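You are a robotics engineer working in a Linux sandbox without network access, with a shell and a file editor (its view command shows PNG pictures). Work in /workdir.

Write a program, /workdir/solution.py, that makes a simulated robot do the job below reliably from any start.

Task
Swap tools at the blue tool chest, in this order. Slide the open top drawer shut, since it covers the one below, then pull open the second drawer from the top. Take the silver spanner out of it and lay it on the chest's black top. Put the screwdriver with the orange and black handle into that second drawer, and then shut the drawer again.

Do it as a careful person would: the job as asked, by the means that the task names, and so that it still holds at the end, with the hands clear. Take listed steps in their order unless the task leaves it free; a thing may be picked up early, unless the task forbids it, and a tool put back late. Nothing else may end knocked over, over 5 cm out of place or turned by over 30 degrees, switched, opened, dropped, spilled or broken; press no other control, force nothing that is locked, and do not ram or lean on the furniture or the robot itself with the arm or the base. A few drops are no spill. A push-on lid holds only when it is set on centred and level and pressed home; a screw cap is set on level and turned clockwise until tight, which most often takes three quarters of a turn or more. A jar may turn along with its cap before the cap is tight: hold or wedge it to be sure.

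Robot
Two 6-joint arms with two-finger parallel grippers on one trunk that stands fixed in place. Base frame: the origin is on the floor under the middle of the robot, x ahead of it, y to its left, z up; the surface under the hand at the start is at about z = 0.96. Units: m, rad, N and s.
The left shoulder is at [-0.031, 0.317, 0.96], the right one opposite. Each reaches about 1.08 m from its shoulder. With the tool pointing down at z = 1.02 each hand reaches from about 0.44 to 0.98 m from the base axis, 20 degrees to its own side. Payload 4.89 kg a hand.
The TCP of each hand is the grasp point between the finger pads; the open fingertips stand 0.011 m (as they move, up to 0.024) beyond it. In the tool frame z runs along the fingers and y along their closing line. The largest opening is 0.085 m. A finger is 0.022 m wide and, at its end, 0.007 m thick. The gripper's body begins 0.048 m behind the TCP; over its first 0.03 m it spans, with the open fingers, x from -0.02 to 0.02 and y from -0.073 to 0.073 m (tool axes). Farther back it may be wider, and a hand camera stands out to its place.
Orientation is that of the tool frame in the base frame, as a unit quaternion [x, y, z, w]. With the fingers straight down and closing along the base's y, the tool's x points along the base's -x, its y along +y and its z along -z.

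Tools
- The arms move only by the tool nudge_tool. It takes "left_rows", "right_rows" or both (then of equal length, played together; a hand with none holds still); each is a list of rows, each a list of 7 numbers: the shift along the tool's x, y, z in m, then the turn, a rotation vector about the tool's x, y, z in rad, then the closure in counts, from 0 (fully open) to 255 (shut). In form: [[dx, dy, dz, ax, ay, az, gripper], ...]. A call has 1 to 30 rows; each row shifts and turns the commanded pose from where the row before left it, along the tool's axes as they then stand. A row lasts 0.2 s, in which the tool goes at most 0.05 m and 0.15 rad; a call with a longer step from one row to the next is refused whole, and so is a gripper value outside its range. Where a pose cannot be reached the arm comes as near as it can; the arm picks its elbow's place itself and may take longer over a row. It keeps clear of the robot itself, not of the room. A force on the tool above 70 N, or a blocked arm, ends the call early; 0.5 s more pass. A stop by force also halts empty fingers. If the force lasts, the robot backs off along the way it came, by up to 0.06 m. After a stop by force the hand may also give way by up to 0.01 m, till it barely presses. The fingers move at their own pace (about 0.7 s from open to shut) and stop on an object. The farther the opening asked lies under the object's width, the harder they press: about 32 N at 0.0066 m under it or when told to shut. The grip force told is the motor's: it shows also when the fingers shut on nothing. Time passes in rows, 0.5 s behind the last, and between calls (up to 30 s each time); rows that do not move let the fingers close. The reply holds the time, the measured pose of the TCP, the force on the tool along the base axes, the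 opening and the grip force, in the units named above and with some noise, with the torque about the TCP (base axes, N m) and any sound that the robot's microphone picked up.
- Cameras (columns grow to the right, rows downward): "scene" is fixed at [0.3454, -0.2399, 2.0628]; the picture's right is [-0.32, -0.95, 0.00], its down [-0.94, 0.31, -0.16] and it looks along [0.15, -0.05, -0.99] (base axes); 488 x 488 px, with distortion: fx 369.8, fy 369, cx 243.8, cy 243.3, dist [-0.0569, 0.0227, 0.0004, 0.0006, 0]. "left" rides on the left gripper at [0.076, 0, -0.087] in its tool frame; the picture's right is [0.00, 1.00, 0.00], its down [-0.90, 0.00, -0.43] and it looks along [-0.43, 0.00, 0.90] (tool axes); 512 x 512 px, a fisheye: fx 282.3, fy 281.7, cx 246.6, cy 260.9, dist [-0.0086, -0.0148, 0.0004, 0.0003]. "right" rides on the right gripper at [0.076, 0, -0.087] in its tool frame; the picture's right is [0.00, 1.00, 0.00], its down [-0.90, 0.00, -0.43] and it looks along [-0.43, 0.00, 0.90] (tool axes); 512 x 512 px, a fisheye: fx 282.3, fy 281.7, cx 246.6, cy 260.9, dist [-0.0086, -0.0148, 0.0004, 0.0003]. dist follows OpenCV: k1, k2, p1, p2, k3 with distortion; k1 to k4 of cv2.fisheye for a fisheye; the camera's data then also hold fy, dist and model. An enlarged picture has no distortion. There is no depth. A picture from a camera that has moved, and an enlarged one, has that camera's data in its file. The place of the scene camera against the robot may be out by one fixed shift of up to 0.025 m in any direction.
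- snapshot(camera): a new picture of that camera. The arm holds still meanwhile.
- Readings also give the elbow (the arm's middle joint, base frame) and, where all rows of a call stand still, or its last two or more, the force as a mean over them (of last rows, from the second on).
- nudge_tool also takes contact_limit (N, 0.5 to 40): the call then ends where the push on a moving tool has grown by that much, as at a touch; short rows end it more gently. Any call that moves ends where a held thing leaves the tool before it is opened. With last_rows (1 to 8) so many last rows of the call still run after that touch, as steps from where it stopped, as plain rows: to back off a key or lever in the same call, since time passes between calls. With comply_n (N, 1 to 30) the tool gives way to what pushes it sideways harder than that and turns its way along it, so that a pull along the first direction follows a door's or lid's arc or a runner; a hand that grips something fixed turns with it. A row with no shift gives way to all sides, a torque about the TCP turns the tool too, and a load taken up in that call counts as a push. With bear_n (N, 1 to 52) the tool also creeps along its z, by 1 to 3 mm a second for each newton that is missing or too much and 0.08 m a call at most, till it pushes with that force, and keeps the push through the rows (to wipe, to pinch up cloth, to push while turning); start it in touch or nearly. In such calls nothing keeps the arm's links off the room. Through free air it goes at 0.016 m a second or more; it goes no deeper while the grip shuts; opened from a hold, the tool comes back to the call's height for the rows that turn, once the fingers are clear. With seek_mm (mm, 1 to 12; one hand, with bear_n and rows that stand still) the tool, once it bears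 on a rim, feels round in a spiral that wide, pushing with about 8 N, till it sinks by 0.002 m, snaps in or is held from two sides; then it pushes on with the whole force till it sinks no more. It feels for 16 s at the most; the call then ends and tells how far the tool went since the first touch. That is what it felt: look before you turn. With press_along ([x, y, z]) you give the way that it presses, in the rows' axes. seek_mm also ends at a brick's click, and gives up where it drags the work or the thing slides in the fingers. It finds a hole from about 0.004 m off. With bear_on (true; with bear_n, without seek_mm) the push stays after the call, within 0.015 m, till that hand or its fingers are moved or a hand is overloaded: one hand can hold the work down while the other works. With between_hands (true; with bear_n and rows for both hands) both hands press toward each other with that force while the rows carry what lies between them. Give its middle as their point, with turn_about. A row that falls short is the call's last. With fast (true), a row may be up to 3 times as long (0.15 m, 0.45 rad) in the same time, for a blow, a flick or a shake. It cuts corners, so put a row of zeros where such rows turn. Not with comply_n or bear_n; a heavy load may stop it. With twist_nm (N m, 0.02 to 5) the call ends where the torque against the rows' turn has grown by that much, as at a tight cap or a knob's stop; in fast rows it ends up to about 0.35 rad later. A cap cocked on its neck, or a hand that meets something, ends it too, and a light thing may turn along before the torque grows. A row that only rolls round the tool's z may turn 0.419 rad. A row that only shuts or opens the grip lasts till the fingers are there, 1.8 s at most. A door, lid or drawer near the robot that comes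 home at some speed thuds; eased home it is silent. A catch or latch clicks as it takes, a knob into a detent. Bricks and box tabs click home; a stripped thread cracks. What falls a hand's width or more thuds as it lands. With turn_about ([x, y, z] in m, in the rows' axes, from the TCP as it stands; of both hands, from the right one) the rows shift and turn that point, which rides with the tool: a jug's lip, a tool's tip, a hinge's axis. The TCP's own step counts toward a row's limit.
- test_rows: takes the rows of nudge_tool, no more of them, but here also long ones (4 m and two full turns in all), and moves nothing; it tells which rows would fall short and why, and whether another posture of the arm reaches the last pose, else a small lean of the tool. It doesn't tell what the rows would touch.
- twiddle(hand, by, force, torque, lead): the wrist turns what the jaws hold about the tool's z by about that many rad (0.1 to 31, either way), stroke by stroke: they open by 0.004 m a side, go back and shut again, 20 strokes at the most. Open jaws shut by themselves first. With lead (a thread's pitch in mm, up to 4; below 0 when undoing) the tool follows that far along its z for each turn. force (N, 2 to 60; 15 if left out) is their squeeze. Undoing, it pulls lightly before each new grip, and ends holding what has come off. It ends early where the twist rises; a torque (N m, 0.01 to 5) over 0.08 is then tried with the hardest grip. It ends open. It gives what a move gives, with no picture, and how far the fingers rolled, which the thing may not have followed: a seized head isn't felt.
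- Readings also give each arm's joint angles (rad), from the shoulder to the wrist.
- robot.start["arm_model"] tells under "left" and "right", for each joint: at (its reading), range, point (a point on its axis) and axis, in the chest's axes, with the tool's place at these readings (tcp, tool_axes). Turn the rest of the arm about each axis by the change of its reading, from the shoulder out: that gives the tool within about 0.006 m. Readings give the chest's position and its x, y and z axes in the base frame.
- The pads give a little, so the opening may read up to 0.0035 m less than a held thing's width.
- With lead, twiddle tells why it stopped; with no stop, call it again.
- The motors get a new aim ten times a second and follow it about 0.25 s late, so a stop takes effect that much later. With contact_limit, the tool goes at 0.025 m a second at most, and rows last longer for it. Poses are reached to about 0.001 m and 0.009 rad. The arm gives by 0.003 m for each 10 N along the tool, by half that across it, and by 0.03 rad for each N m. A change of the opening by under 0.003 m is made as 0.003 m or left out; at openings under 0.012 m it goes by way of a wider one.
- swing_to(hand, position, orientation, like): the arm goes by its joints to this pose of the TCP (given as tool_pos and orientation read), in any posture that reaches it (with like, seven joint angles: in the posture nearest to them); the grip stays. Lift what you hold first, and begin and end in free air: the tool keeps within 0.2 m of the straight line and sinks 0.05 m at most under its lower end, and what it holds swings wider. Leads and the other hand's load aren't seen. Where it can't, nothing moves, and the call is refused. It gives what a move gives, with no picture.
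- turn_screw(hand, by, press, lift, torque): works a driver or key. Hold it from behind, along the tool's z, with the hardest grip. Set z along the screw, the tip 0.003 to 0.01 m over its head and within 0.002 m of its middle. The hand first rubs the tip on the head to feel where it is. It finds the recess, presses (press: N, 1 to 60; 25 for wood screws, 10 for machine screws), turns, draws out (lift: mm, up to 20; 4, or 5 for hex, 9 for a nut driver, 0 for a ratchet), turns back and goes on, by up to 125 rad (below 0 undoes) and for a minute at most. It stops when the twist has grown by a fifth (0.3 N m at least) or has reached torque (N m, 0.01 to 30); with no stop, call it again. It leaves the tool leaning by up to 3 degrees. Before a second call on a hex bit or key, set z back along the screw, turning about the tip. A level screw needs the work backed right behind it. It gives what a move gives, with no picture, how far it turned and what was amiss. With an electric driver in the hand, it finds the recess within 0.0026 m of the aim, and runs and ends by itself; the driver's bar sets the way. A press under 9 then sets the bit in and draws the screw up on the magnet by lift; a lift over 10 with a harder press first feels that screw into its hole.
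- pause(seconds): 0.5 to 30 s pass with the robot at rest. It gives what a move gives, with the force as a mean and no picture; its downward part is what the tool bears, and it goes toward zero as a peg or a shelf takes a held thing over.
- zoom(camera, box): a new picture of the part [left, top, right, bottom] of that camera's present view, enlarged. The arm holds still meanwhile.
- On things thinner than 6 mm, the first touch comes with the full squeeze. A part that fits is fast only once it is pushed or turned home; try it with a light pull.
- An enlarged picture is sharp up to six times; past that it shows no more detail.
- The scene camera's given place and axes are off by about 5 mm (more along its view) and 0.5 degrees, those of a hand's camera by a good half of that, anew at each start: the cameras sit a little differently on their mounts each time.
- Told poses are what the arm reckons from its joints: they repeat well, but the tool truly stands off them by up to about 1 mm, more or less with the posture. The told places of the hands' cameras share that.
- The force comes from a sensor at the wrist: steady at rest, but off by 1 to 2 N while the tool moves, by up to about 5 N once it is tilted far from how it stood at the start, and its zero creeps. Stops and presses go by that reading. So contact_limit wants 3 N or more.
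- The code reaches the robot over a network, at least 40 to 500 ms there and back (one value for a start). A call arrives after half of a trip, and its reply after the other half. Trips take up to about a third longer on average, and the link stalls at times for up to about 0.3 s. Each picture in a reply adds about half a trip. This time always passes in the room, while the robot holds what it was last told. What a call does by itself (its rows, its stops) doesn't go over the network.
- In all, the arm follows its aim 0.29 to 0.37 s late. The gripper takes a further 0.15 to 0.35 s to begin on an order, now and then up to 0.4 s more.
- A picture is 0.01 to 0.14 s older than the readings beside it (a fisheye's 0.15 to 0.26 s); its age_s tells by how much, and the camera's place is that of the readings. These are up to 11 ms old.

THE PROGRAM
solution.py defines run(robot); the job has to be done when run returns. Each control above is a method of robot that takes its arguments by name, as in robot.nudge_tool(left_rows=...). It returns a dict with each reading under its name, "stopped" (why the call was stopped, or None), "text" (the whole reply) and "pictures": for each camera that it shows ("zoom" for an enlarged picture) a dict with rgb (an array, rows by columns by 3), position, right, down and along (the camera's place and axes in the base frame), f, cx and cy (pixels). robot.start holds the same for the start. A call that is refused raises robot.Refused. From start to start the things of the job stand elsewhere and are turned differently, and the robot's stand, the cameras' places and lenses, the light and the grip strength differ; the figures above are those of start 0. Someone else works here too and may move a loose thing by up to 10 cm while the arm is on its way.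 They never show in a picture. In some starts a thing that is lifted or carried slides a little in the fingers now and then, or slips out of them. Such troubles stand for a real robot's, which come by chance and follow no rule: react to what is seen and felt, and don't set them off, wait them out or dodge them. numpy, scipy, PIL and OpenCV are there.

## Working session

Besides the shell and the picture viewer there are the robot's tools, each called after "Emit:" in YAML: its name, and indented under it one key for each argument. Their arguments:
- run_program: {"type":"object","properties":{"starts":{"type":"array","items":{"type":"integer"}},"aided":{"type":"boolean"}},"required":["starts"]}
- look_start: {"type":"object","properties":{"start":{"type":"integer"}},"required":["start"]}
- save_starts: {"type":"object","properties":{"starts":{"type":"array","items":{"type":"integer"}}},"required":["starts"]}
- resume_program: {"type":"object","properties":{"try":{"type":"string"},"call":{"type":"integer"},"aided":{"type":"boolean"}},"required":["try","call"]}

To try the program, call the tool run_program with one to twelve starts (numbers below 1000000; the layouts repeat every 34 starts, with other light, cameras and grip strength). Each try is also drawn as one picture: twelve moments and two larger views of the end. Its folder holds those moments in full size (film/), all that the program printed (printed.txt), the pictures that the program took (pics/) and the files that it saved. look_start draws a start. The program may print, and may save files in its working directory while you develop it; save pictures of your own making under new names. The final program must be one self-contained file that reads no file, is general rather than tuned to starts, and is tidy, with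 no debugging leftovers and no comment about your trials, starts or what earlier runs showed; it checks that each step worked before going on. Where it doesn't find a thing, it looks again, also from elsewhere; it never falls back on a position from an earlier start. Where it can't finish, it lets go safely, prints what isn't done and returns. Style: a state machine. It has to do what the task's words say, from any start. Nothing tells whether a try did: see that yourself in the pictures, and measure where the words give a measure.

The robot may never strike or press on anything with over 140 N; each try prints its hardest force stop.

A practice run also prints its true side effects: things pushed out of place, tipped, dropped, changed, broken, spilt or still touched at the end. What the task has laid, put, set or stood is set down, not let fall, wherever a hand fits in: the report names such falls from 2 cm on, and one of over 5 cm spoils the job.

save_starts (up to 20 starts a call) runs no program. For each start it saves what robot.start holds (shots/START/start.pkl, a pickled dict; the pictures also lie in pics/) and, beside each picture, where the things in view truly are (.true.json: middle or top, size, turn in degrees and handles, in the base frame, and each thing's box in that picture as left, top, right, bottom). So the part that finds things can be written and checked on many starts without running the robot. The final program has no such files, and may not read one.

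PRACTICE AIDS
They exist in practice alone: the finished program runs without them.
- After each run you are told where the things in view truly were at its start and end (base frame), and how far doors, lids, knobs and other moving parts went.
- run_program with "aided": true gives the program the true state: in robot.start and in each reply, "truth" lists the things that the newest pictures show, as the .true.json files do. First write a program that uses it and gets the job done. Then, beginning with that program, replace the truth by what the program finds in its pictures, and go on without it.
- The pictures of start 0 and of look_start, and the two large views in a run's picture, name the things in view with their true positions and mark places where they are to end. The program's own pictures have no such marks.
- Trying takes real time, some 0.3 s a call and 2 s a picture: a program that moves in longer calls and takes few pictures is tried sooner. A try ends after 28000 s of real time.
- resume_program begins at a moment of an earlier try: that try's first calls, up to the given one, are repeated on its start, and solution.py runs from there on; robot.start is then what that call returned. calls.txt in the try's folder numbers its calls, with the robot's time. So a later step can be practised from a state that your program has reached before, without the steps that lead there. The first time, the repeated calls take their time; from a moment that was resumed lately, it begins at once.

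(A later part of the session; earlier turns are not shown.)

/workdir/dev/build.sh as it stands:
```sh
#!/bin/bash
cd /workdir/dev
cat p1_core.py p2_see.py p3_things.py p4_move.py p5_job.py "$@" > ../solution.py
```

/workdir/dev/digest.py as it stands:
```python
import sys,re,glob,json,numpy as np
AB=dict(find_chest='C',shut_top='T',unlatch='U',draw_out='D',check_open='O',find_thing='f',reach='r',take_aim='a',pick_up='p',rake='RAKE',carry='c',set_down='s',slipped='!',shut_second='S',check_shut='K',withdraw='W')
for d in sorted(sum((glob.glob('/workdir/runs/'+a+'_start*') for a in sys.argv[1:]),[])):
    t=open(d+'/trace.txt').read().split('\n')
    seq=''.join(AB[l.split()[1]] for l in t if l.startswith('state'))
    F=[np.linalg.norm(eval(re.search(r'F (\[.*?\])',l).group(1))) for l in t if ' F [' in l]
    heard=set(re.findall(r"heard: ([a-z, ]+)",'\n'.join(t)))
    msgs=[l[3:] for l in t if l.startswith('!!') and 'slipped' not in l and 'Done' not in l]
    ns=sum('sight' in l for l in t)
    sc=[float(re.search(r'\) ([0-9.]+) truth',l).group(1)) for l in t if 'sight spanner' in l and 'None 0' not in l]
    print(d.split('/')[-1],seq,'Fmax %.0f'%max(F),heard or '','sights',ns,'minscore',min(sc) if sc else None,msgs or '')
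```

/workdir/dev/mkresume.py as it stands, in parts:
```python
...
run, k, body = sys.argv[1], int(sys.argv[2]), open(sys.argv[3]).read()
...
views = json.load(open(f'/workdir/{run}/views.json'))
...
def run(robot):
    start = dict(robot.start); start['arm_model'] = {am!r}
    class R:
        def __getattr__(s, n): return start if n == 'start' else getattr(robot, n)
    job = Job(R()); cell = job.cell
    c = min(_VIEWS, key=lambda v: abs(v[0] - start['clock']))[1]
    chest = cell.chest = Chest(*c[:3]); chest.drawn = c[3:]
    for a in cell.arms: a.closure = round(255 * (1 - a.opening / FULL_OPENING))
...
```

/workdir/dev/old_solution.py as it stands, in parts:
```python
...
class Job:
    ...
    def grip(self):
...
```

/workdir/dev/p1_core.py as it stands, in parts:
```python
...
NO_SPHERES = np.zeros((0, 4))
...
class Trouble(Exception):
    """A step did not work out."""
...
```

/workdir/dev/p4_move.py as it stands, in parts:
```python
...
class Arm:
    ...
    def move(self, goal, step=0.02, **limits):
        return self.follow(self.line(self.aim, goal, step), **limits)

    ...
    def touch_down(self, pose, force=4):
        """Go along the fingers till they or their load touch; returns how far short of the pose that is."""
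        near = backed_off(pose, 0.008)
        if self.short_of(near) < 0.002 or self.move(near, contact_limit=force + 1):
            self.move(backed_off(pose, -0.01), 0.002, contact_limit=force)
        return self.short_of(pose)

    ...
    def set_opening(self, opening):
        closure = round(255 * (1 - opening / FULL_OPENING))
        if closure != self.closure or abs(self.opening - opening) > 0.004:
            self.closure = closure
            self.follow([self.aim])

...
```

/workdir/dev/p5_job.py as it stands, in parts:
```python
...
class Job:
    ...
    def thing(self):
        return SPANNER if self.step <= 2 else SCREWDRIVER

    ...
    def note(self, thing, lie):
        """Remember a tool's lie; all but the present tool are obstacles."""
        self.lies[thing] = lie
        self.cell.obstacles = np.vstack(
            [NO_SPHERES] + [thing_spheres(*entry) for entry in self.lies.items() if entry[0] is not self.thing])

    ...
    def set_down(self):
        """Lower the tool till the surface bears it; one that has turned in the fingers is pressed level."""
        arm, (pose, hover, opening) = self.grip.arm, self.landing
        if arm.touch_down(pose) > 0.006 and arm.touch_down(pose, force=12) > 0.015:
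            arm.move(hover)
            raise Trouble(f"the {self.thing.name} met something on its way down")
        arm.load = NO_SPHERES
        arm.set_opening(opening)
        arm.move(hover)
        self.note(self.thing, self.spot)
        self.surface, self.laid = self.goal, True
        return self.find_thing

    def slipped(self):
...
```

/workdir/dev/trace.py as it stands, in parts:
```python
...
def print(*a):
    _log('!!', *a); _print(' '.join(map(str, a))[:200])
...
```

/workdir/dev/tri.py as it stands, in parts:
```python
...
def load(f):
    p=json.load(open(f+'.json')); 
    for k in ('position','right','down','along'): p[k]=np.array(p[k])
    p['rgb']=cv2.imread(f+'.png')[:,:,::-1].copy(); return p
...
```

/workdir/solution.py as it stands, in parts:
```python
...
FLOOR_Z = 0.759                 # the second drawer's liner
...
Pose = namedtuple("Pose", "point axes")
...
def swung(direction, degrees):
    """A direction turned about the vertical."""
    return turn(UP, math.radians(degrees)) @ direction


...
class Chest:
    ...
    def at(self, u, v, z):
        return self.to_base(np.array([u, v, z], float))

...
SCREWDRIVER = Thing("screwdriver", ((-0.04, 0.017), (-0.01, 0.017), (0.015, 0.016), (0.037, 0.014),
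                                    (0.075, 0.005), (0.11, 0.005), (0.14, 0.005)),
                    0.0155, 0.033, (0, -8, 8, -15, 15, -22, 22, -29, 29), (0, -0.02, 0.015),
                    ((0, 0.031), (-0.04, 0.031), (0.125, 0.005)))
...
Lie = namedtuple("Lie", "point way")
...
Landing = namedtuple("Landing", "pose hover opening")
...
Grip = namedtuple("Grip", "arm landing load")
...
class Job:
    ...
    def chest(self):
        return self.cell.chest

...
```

View /tmp/a.png

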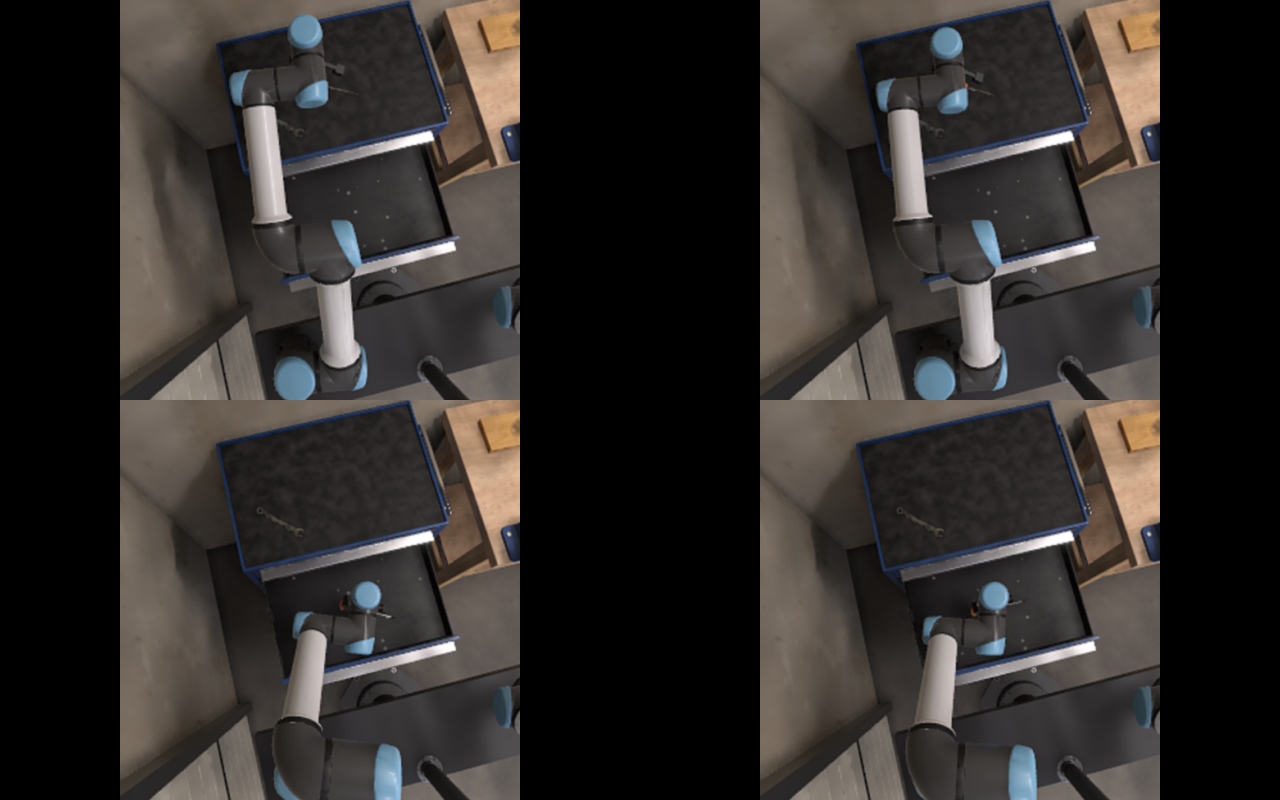

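```bash
cd /workdir/dev; python3 - <<'E'
def rep(f,old,new):
    s=open(f).read(); assert s.count(old)==1,(f,old); open(f,'w').write(s.replace(old,new))
rep('p5_job.py','''        """Lower the tool till the surface bears it; one that has turned in the fingers is pressed level."""
        arm, (pose, hover, opening) = self.grip.arm, self.landing
        if arm.touch_down(pose) > 0.006 and arm.touch_down(pose, force=12) > 0.015:
            arm.move(hover)
            raise Trouble(f"the {self.thing.name} met something on its way down")
        arm.load = NO_SPHERES
        arm.set_opening(opening)
        arm.move(hover)
        self.note(self.thing, self.spot)
        self.surface, self.laid = self.goal, True
        return self.find_thing
''','''        """Lower the tool till the surface bears it.

        One that has turned in the fingers is pressed level, and one that has slid down in them touches early.
        If it touches earlier than that at spot after spot, it is let go as it rests and taken up anew.
        """
        thing, arm, (pose, hover, opening) = self.thing, self.grip.arm, self.landing
        level = arm.touch_down(pose) < 0.006 or arm.touch_down(pose, force=12) < 0.012 + 1.5 * thing.height
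        if not level and self.cell.setbacks < 2:
            arm.move(hover)
            raise Trouble(f"the {thing.name} met something on its way down")
        arm.load = NO_SPHERES
        arm.set_opening(opening)
        arm.move(hover)
        self.note(thing, self.spot)
        self.surface, self.laid = self.goal, level
        return self.find_thing
''')
E
./build.sh trace.py; python3 digest.py 018 | cut -c1-200
```

```text
018_start102 CTUDOfrRAKEfrRAKEfrapcsffrapcsfSKKW Fmax 10 {'click'} sights 10 minscore 0.34 ['While trying to shut the second drawer: the left arm was stopped on its way.']
018_start136 CTUDOfrRAKEfrapcsffrapcsfSKW Fmax 11 {'click'} sights 8 minscore 0.4 
018_start170 CTUDOfrRAKEfrapcsffrapcsfSKW Fmax 12 {'click'} sights 8 minscore 0.33 
018_start46 CTUDOfrap!frapfrap!frapcsffrapcsfSSKW Fmax 9 {'click'} sights 12 minscore 0.49 ['The spanner was not between the fingers.']
018_start47 CTUDOfrapcsffrap!frapc!frapcscscscscscscscscscscscscsW Fmax 9 {'click'} sights 9 minscore 0.68 ['While trying to put the screwdriver into the second drawer: the screwdriver met something o
018_start48 CTUDOfrap!frapcsffrapcsfSSKW Fmax 11 {'click'} sights 8 minscore 0.66 
018_start49 CTUDOfrapcsffrapcsfSSKW Fmax 9 {'click'} sights 6 minscore 0.69 
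018_start50 CTUDOfrapcsffrapcsfSSKW Fmax 10 {'click'} sights 6 minscore 0.68 
018_start51 CTUDOfrapcsffrapc!frap!frapc!frapcsfSSKW Fmax 11 {'thud', 'click'} sights 14 minscore 0.68 
018_start52 CTUDOfrapcsffrapcsfSSKW Fmax 12 {'click'} sights 6 minscore 0.69 
018_start53 CTUDOfrap!frapcsffrapcsfSSKW Fmax 13 {'click'} sights 8 minscore 0.66 
018_start68 CTUDOfrRAKEfrafrapcsffrapcsfSKW Fmax 8 {'click'} sights 10 minscore 0.19 
```

Emit:
run_program:
  starts: [47,54,55,56,57,58,59,60,61,62]
  aided: true

```text
start 47: the program ran to its end; ended at 254 s after 139 calls; force stops 0; side effects: none; picture: runs/019_start47/film.png
truly, at the start (base frame, m): top tool chest drawer middle [0.699, 0.1, 0.872], slid to 0.12 (shut 0.0, open 0.375); tool chest top top [0.918, 0.1, 0.96], turned -90.0 degrees; cross screwdriver middle [0.899, 0.113, 0.975], turned -115.0 degrees
truly, at the end (base frame, m): top tool chest drawer middle [0.819, 0.1, 0.872], slid to -0.0 (shut 0.0, open 0.375); second tool chest drawer middle [0.819, 0.1, 0.779], slid to -0.0 (shut 0.0, open 0.375); spanner middle [0.82, 0.286, 0.964], turned -134.0 degrees; tool chest top top [0.918, 0.1, 0.96], turned -90.0 degrees; vice screw bar middle [0.458, -0.53, 0.926], turned to -0.0 degrees (shut 0.0, open 200.0); vice jaw middle [0.533, -0.53, 0.95], slid to -0.0 (shut 0.0, open 0.08)
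truly, parts that move: top tool chest drawer slides from 0 (shut) to 375 (open) mm: 120 at the start, -0 to 120 on the way, -0 at the end; vice screw bar turns from 0 (shut) to 200 (open) degrees: -0 at the start, -0 to -0 on the way, -0 at the end; vice jaw slides from 0 (shut) to 80 (open) mm: -0 at the start, -0 to -0 on the way, -0 at the end; fourth tool chest drawer slides from 0 (shut) to 375 (open) mm: 0 at the start, 0 to 0 on the way, 0 at the end; fifth tool chest drawer slides from 0 (shut) to 375 (open) mm: 0 at the start, 0 to 0 on the way, 0 at the end; second tool chest drawer slides from 0 (shut) to 375 (open) mm: 375 at the start, -0 to 375 on the way, -0 at the end; third tool chest drawer slides from 0 (shut) to 375 (open) mm: 0 at the start, 0 to 0 on the way, 0 at the end
The screwdriver: it slipped out of the fingers.
Done.

start 54: the program ran to its end; ended at 237 s after 122 calls; force stops 0; side effects: none; picture: runs/019_start54/film.png
truly, at the start (base frame, m): top tool chest drawer middle [0.699, -0.05, 0.872], slid to 0.12 (shut 0.0, open 0.375); tool chest top top [0.918, -0.05, 0.96], turned -90.0 degrees; cross screwdriver middle [0.855, -0.107, 0.975], turned 4.0 degrees
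truly, at the end (base frame, m): top tool chest drawer middle [0.819, -0.05, 0.872], slid to 0.0 (shut 0.0, open 0.375); second tool chest drawer middle [0.819, -0.05, 0.779], slid to -0.0 (shut 0.0, open 0.375); spanner middle [0.856, 0.187, 0.964], turned -179.0 degrees; tool chest top top [0.918, -0.05, 0.96], turned -90.0 degrees; cross screwdriver middle [0.927, -0.054, 0.774], turned 75.0 degrees
truly, parts that move: top tool chest drawer slides from 0 (shut) to 375 (open) mm: 120 at the start, 0 to 120 on the way, 0 at the end; fourth tool chest drawer slides from 0 (shut) to 375 (open) mm: 0 at the start, 0 to 0 on the way, 0 at the end; fifth tool chest drawer slides from 0 (shut) to 375 (open) mm: 0 at the start, 0 to 0 on the way, 0 at the end; second tool chest drawer slides from 0 (shut) to 375 (open) mm: 375 at the start, -0 to 375 on the way, -0 at the end; third tool chest drawer slides from 0 (shut) to 375 (open) mm: 0 at the start, 0 to 0 on the way, 0 at the end
Done.

start 55: the program ran to its end; ended at 213 s after 122 calls; force stops 0; side effects: none; picture: runs/019_start55/film.png
truly, at the start (base frame, m): top tool chest drawer middle [0.699, 0.1, 0.872], slid to 0.12 (shut 0.0, open 0.375); tool chest top top [0.918, 0.1, 0.96], turned -90.0 degrees; cross screwdriver middle [0.946, 0.172, 0.975], turned 35.0 degrees
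truly, at the end (base frame, m): top tool chest drawer middle [0.819, 0.1, 0.872], slid to -0.0 (shut 0.0, open 0.375); second tool chest drawer middle [0.819, 0.1, 0.779], slid to -0.0 (shut 0.0, open 0.375); spanner middle [0.827, -0.092, 0.964], turned 46.0 degrees; tool chest top top [0.918, 0.1, 0.96], turned -90.0 degrees; vice screw bar middle [0.458, -0.53, 0.926], turned to -0.0 degrees (shut 0.0, open 200.0); vice jaw middle [0.532, -0.53, 0.95], slid to -0.0 (shut 0.0, open 0.08)
truly, parts that move: top tool chest drawer slides from 0 (shut) to 375 (open) mm: 120 at the start, -0 to 120 on the way, -0 at the end; vice screw bar turns from 0 (shut) to 200 (open) degrees: -0 at the start, -0 to -0 on the way, -0 at the end; vice jaw slides from 0 (shut) to 80 (open) mm: -0 at the start, -0 to -0 on the way, -0 at the end; fifth tool chest drawer slides from 0 (shut) to 375 (open) mm: 0 at the start, 0 to 0 on the way, 0 at the end; second tool chest drawer slides from 0 (shut) to 375 (open) mm: 375 at the start, -0 to 375 on the way, -0 at the end; third tool chest drawer slides from 0 (shut) to 375 (open) mm: 0 at the start, 0 to 0 on the way, 0 at the end
Done.

start 56: the program ran to its end; ended at 231 s after 122 calls; force stops 0; side effects: none; picture: runs/019_start56/film.png
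truly, at the start (base frame, m): top tool chest drawer middle [0.699, 0.1, 0.872], slid to 0.12 (shut 0.0, open 0.375); tool chest top top [0.918, 0.1, 0.96], turned -90.0 degrees; cross screwdriver middle [0.837, 0.103, 0.975], turned -164.0 degrees
truly, at the end (base frame, m): top tool chest drawer middle [0.819, 0.1, 0.872], slid to -0.0 (shut 0.0, open 0.375); second tool chest drawer middle [0.819, 0.1, 0.779], slid to -0.0 (shut 0.0, open 0.375); spanner middle [0.854, 0.341, 0.964], turned 1.0 degrees; tool chest top top [0.918, 0.1, 0.96], turned -90.0 degrees; vice screw bar middle [0.458, -0.53, 0.926], turned to -0.0 degrees (shut 0.0, open 200.0); vice jaw middle [0.533, -0.53, 0.95], slid to -0.0 (shut 0.0, open 0.08)
truly, parts that move: top tool chest drawer slides from 0 (shut) to 375 (open) mm: 120 at the start, -0 to 120 on the way, -0 at the end; vice screw bar turns from 0 (shut) to 200 (open) degrees: -0 at the start, -0 to -0 on the way, -0 at the end; vice jaw slides from 0 (shut) to 80 (open) mm: -0 at the start, -0 to -0 on the way, -0 at the end; fifth tool chest drawer slides from 0 (shut) to 375 (open) mm: 0 at the start, 0 to 0 on the way, 0 at the end; second tool chest drawer slides from 0 (shut) to 375 (open) mm: 375 at the start, -0 to 375 on the way, -0 at the end; third tool chest drawer slides from 0 (shut) to 375 (open) mm: 0 at the start, 0 to 0 on the way, 0 at the end
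Done.

start 57: the program ran to its end; ended at 232 s after 119 calls; force stops 0; side effects: none; picture: runs/019_start57/film.png
truly, at the start (base frame, m): top tool chest drawer middle [0.699, 0.05, 0.872], slid to 0.12 (shut 0.0, open 0.375); tool chest top top [0.918, 0.05, 0.96], turned -90.0 degrees; cross screwdriver middle [0.832, -0.179, 0.975], turned 89.0 degrees
truly, at the end (base frame, m): top tool chest drawer middle [0.819, 0.05, 0.872], slid to -0.0 (shut 0.0, open 0.375); second tool chest drawer middle [0.819, 0.05, 0.779], slid to -0.0 (shut 0.0, open 0.375); spanner middle [0.825, 0.191, 0.964], turned -59.0 degrees; tool chest top top [0.918, 0.05, 0.96], turned -90.0 degrees; cross screwdriver middle [0.929, -0.031, 0.774], turned 89.0 degrees; vice screw bar middle [0.458, -0.58, 0.926], turned to -0.0 degrees (shut 0.0, open 200.0); vice jaw middle [0.533, -0.58, 0.95], slid to -0.0 (shut 0.0, open 0.08)
truly, parts that move: top tool chest drawer slides from 0 (shut) to 375 (open) mm: 120 at the start, -0 to 120 on the way, -0 at the end; vice screw bar turns from 0 (shut) to 200 (open) degrees: -0 at the start, -0 to -0 on the way, -0 at the end; vice jaw slides from 0 (shut) to 80 (open) mm: -0 at the start, -0 to -0 on the way, -0 at the end; fifth tool chest drawer slides from 0 (shut) to 375 (open) mm: 0 at the start, 0 to 0 on the way, 0 at the end; second tool chest drawer slides from 0 (shut) to 375 (open) mm: 375 at the start, -0 to 375 on the way, -0 at the end; third tool chest drawer slides from 0 (shut) to 375 (open) mm: 0 at the start, 0 to 0 on the way, 0 at the end
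Done.

start 58: the program ran to its end; ended at 257 s after 124 calls; force stops 0; side effects: none; picture: runs/019_start58/film.png
truly, at the start (base frame, m): top tool chest drawer middle [0.749, 0.05, 0.872], slid to 0.12 (shut 0.0, open 0.375); tool chest top top [0.968, 0.05, 0.96], turned -90.0 degrees; cross screwdriver middle [0.803, -0.05, 0.975], turned -99.0 degrees
truly, at the end (base frame, m): top tool chest drawer middle [0.869, 0.05, 0.872], slid to -0.0 (shut 0.0, open 0.375); second tool chest drawer middle [0.869, 0.05, 0.779], slid to -0.0 (shut 0.0, open 0.375); spanner middle [0.994, -0.15, 0.964], turned 45.0 degrees; tool chest top top [0.968, 0.05, 0.96], turned -90.0 degrees
truly, parts that move: top tool chest drawer slides from 0 (shut) to 375 (open) mm: 120 at the start, -0 to 120 on the way, -0 at the end; fourth tool chest drawer slides from 0 (shut) to 375 (open) mm: 0 at the start, 0 to 0 on the way, 0 at the end; fifth tool chest drawer slides from 0 (shut) to 375 (open) mm: 0 at the start, 0 to 0 on the way, 0 at the end; second tool chest drawer slides from 0 (shut) to 375 (open) mm: 375 at the start, -0 to 375 on the way, -0 at the end; third tool chest drawer slides from 0 (shut) to 375 (open) mm: 0 at the start, 0 to 0 on the way, 0 at the end
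Done.

start 59: the program ran to its end; ended at 205 s after 116 calls; force stops 0; side effects: none; picture: runs/019_start59/film.png
truly, at the start (base frame, m): top tool chest drawer middle [0.749, 0.05, 0.872], slid to 0.12 (shut 0.0, open 0.375); tool chest top top [0.968, 0.05, 0.96], turned -90.0 degrees; cross screwdriver middle [0.874, 0.075, 0.975], turned -20.0 degrees; vice jaw middle [0.582, -0.58, 0.95], slid to -0.0 (shut 0.0, open 0.08)
truly, at the end (base frame, m): top tool chest drawer middle [0.869, 0.05, 0.872], slid to -0.0 (shut 0.0, open 0.375); second tool chest drawer middle [0.869, 0.05, 0.779], slid to -0.0 (shut 0.0, open 0.375); spanner middle [0.879, 0.287, 0.964], turned -164.0 degrees; tool chest top top [0.968, 0.05, 0.96], turned -90.0 degrees
truly, parts that move: top tool chest drawer slides from 0 (shut) to 375 (open) mm: 120 at the start, -0 to 120 on the way, -0 at the end; vice jaw slides from 0 (shut) to 80 (open) mm: -0 at the start, -0 to -0 on the way, -0 at the end; fifth tool chest drawer slides from 0 (shut) to 375 (open) mm: 0 at the start, 0 to 0 on the way, 0 at the end; second tool chest drawer slides from 0 (shut) to 375 (open) mm: 375 at the start, -0 to 375 on the way, -0 at the end; third tool chest drawer slides from 0 (shut) to 375 (open) mm: 0 at the start, 0 to 0 on the way, 0 at the end
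Done.

start 60: the program ran to its end; ended at 257 s after 142 calls; force stops 0; side effects: none; picture: runs/019_start60/film.png
truly, at the start (base frame, m): top tool chest drawer middle [0.699, 0.05, 0.872], slid to 0.12 (shut 0.0, open 0.375); second tool chest drawer middle [0.819, 0.05, 0.779], slid to 0.0 (shut 0.0, open 0.375); tool chest top top [0.918, 0.05, 0.96], turned -90.0 degrees; cross screwdriver middle [0.87, 0.063, 0.975], turned 21.0 degrees; vice jaw middle [0.532, -0.58, 0.95], slid to -0.0 (shut 0.0, open 0.08); vice screw bar middle [0.458, -0.58, 0.926], turned to -0.0 degrees (shut 0.0, open 200.0)
truly, at the end (base frame, m): top tool chest drawer middle [0.819, 0.05, 0.872], slid to -0.0 (shut 0.0, open 0.375); second tool chest drawer middle [0.819, 0.05, 0.779], slid to -0.0 (shut 0.0, open 0.375); spanner middle [0.852, -0.189, 0.964], turned 1.0 degrees; tool chest top top [0.918, 0.05, 0.96], turned -90.0 degrees; vice screw bar middle [0.458, -0.58, 0.926], turned to -0.0 degrees (shut 0.0, open 200.0); vice jaw middle [0.532, -0.58, 0.95], slid to -0.0 (shut 0.0, open 0.08)
truly, parts that move: top tool chest drawer slides from 0 (shut) to 375 (open) mm: 120 at the start, -0 to 120 on the way, -0 at the end; second tool chest drawer slides from 0 (shut) to 375 (open) mm: 0 at the start, 0 to 375 on the way, -0 at the end; vice jaw slides from 0 (shut) to 80 (open) mm: -0 at the start, -0 to -0 on the way, -0 at the end; vice screw bar turns from 0 (shut) to 200 (open) degrees: -0 at the start, -0 to -0 on the way, -0 at the end; third tool chest drawer slides from 0 (shut) to 375 (open) mm: 0 at the start, 0 to 0 on the way, 0 at the end; fourth tool chest drawer slides from 0 (shut) to 375 (open) mm: 0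 at the start, 0 to 0 on the way, 0 at the end
The spanner: it slipped out of the fingers.
Done.

start 61: the program ran to its end; ended at 221 s after 122 calls; force stops 0; side effects: none; picture: runs/019_start61/film.png
truly, at the start (base frame, m): top tool chest drawer middle [0.699, 0.05, 0.872], slid to 0.12 (shut 0.0, open 0.375); tool chest top top [0.918, 0.05, 0.96], turned -90.0 degrees; cross screwdriver middle [0.904, 0.085, 0.975], turned 116.0 degrees; vice jaw middle [0.532, -0.58, 0.95], slid to -0.0 (shut 0.0, open 0.08)
truly, at the end (base frame, m): top tool chest drawer middle [0.819, 0.05, 0.872], slid to -0.0 (shut 0.0, open 0.375); second tool chest drawer middle [0.819, 0.05, 0.779], slid to -0.0 (shut 0.0, open 0.375); spanner middle [0.855, -0.143, 0.964], turned -44.0 degrees; tool chest top top [0.918, 0.05, 0.96], turned -90.0 degrees; vice screw bar middle [0.458, -0.58, 0.926], turned to -0.0 degrees (shut 0.0, open 200.0); vice jaw middle [0.532, -0.58, 0.95], slid to -0.0 (shut 0.0, open 0.08)
truly, parts that move: top tool chest drawer slides from 0 (shut) to 375 (open) mm: 120 at the start, 0 to 120 on the way, -0 at the end; vice jaw slides from 0 (shut) to 80 (open) mm: -0 at the start, -0 to -0 on the way, -0 at the end; vice screw bar turns from 0 (shut) to 200 (open) degrees: -0 at the start, -0 to -0 on the way, -0 at the end; fifth tool chest drawer slides from 0 (shut) to 375 (open) mm: 0 at the start, 0 to 0 on the way, 0 at the end; second tool chest drawer slides from 0 (shut) to 375 (open) mm: 375 at the start, -0 to 375 on the way, -0 at the end; third tool chest drawer slides from 0 (shut) to 375 (open) mm: 0 at the start, 0 to 0 on the way, 0 at the end
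Done.

start 62: the program ran to its end; ended at 269 s after 154 calls; force stops 0; side effects: none; picture: runs/019_start62/film.png
truly, at the start (base frame, m): top tool chest drawer middle [0.699, 0.05, 0.872], slid to 0.12 (shut 0.0, open 0.375); tool chest top top [0.918, 0.05, 0.96], turned -90.0 degrees; cross screwdriver middle [0.816, 0.078, 0.975], turned -165.0 degrees
truly, at the end (base frame, m): top tool chest drawer middle [0.819, 0.05, 0.872], slid to -0.0 (shut 0.0, open 0.375); second tool chest drawer middle [0.819, 0.05, 0.779], slid to -0.0 (shut 0.0, open 0.375); spanner middle [0.851, -0.154, 0.964], turned 151.0 degrees; tool chest top top [0.918, 0.05, 0.96], turned -90.0 degrees; cross screwdriver middle [0.871, -0.024, 0.774], turned -149.0 degrees; vice screw bar middle [0.458, -0.58, 0.926], turned to -0.0 degrees (shut 0.0, open 200.0); vice jaw middle [0.533, -0.58, 0.95], slid to -0.0 (shut 0.0, open 0.08)
truly, parts that move: top tool chest drawer slides from 0 (shut) to 375 (open) mm: 120 at the start, -0 to 120 on the way, -0 at the end; vice screw bar turns from 0 (shut) to 200 (open) degrees: -0 at the start, -0 to -0 on the way, -0 at the end; vice jaw slides from 0 (shut) to 80 (open) mm: -0 at the start, -0 to -0 on the way, -0 at the end; fifth tool chest drawer slides from 0 (shut) to 375 (open) mm: 0 at the start, 0 to 0 on the way, 0 at the end; second tool chest drawer slides from 0 (shut) to 375 (open) mm: 374.9 at the start, -0 to 374.9 on the way, -0 at the end; third tool chest drawer slides from 0 (shut) to 375 (open) mm: 0 at the start, 0 to 0 on the way, 0 at the end
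The spanner: it slipped out of the fingers.
Done.
```

```bash
cd /workdir/dev; cat mkresume.py; grep -nE "21[4-9]\.[0-9]|22[01]\.[0-9]" ../runs/018_start47/calls.txt | cut -c1-120; python3 digest.py 019 | cut -c1-120; python3 -c "
import json; v=json.load(open('/workdir/runs/018_start47/views.json'))[-1]; print(v['clock'],v['chest'])"
```

```text
import sys, json, pickle, numpy as np
run, k, body = sys.argv[1], int(sys.argv[2]), open(sys.argv[3]).read()
st = pickle.load(open(f'/workdir/shots/{k%34}/start.pkl', 'rb'))
am = json.loads(json.dumps(st['arm_model'], default=lambda a: np.array(a).tolist()))
views = json.load(open(f'/workdir/{run}/views.json'))
print(f'''

_VIEWS = {[(v['clock'], v['chest']) for v in views]!r}
def run(robot):
    start = dict(robot.start); start['arm_model'] = {am!r}
    class R:
        def __getattr__(s, n): return start if n == 'start' else getattr(robot, n)
    job = Job(R()); cell = job.cell
    c = min(_VIEWS, key=lambda v: abs(v[0] - start['clock']))[1]
    chest = cell.chest = Chest(*c[:3]); chest.drawn = c[3:]
    for a in cell.arms: a.closure = round(255 * (1 - a.opening / FULL_OPENING))
''' + ''.join('    ' + l + '\n' for l in body.splitlines()))
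126:126 214.1 s nudge_tool
127:127 217.2 s nudge_tool
128:128 217.4 s test_rows
129:129 218.6 s nudge_tool
130:130 221.2 s nudge_tool
019_start47 CTUDOfrapcsffrap!frapcsfSSKW Fmax 8 {'click'} sights 8 minscore 0.67 
019_start54 CTUDOfrapcsffrapcsfSSKW Fmax 10 {'click'} sights 6 minscore 0.66 
019_start55 CTUDOfrapcsffrapcsfSSKW Fmax 9 {'click'} sights 6 minscore 0.67 
019_start56 CTUDOfrapcsffrapcsfSSKW Fmax 10 {'click'} sights 6 minscore 0.65 
019_start57 CTUDOfrapcsffrapcsfSSKW Fmax 9 {'click'} sights 6 minscore 0.68 
019_start58 CTUDOfrapcsffrapcsfSSKW Fmax 12 {'click'} sights 6 minscore 0.5 
019_start59 CTUDOfrapcsffrapcsfSSKW Fmax 8 {'click'} sights 6 minscore 0.66 
019_start60 CTUDOfrapc!frapcsffrapcsfSSKW Fmax 9 {'click'} sights 8 minscore 0.71 
019_start61 CTUDOfrapcsffrapcsfSSKW Fmax 8 {'click'} sights 6 minscore 0.65 
019_start62 CTUDOfrapc!frapcsffrafrapcsfSSKW Fmax 6 {'click', 'thud'} sights 10 minscore 0.69 
204.7 [0.9154281912912954, 0.09738449688408425, 3.146043760767683, 0.0, 0.37458655303767874]
```

```bash
cd /workdir/dev; cat > /tmp/body.py <<'E'
job.step = 3; arm = cell.arms[1]; arm.closure = 255
thing = SCREWDRIVER
job.spot = Lie(chest.at(0.4035, 0, FLOOR_Z + thing.height), swung(chest.out, 63))
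job.lies[thing] = job.spot
pose = Pose(np.array([*arm.aim.point[:2], 0.7817]), arm.aim.axes)
job.landing = Landing(pose, arm.aim, 0.053)
arm.load = np.array([[0, 0, 0, 0.017]])
job.grip = Grip(arm, job.landing, arm.load)
job.find_chest = job.set_down
job.run()
E
./build.sh trace.py; python3 mkresume.py runs/018_start47 47 /tmp/body.py >> ../solution.py
```

```text
(no output)
```

Emit:
resume_program:
  try: "018_start47"
  call: 129
  aided: true

```text
start 47: the program ran to its end; ended at 281 s after 31 calls; force stops 0; side effects: none; picture: runs/020_start47/film.png
truly, at the start (base frame, m): top tool chest drawer middle [0.699, 0.1, 0.872], slid to 0.12 (shut 0.0, open 0.375); tool chest top top [0.918, 0.1, 0.96], turned -90.0 degrees; cross screwdriver middle [0.899, 0.113, 0.975], turned -115.0 degrees
truly, at the end (base frame, m): top tool chest drawer middle [0.819, 0.1, 0.872], slid to -0.0 (shut 0.0, open 0.375); second tool chest drawer middle [0.819, 0.1, 0.779], slid to -0.0 (shut 0.0, open 0.375); spanner middle [0.821, 0.289, 0.964], turned -134.0 degrees; tool chest top top [0.918, 0.1, 0.96], turned -90.0 degrees; vice screw bar middle [0.458, -0.53, 0.926], turned to -0.0 degrees (shut 0.0, open 200.0); vice jaw middle [0.533, -0.53, 0.95], slid to -0.0 (shut 0.0, open 0.08)
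truly, parts that move: top tool chest drawer slides from 0 (shut) to 375 (open) mm: 120 at the start, -0 to 120 on the way, -0 at the end; vice screw bar turns from 0 (shut) to 200 (open) degrees: -0 at the start, -0 to -0 on the way, -0 at the end; vice jaw slides from 0 (shut) to 80 (open) mm: -0 at the start, -0 to -0 on the way, -0 at the end; fourth tool chest drawer slides from 0 (shut) to 375 (open) mm: 0 at the start, 0 to 0 on the way, 0 at the end; fifth tool chest drawer slides from 0 (shut) to 375 (open) mm: 0 at the start, 0 to 0 on the way, 0 at the end; second tool chest drawer slides from 0 (shut) to 375 (open) mm: 374.9 at the start, -0 to 374.9 on the way, -0 at the end; third tool chest drawer slides from 0 (shut) to 375 (open) mm: 0 at the start, 0 to 0 on the way, 0 at the end
Done.
```

```bash
cd /workdir/dev; head -14 ../runs/020_start47/trace.txt | cut -c1-160; ./build.sh; tail -5 ../solution.py; grep -c "_log\|truth" ../solution.py
```

```text
state set_down screwdriver 218.6
    221.2 l 3 5 [0.4034, 0.0007, 0.8036] F [0.2, -0.1, 0.7] w 0.0288 STOP 3 (left hand): touch by as much 
    222.3 l 2  [0.4034, 0.0007, 0.8036] F [0.1, -0.2, 0.6] w 0.0288  
    223.5 l 1 13 [0.4034, 0.0007, 0.8036] F [0.2, 0.1, 1.6] w 0.0288 STOP 1 (left hand): touch by as much 
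    224.7 l 2  [0.4034, 0.0007, 0.8036] F [-0.2, 0.1, 0.6] w 0.0288  
    226.0 l 1  [0.4033, 0.0007, 0.8036] F [0.2, 0.0, 0.6] w 0.0533  
    227.2 l 2  [0.4035, -0.0006, 0.841] F [0.0, 0.3, 0.1] w 0.0533  
state find_thing screwdriver 227.2
    230.1 l 10  [0.3824, -0.0012, 1.0651] F [0.5, 0.6, 0.2] w 0.0533  
    231.6 l 1  [0.3822, -0.0011, 1.0654] F [0.8, 0.1, 0.0] w 0.0853  
    232.6 l 1  [0.3822, -0.0011, 1.0653] F [0.7, 0.3, 0.2] w 0.0853  
  sight screwdriver 0.759 ([0.404, -0.002, 0.774], 59) 1.0 truth (([0.398, -0.009, 0.774], 59), 22)
state shut_second screwdriver 232.6
    235.8 l 10  [0.5533, -0.2471, 1.2792] F [0.1, 0.1, -0.2] w 0.0853  
        return self.find_thing


def run(robot):
    Job(robot).run()
0
```

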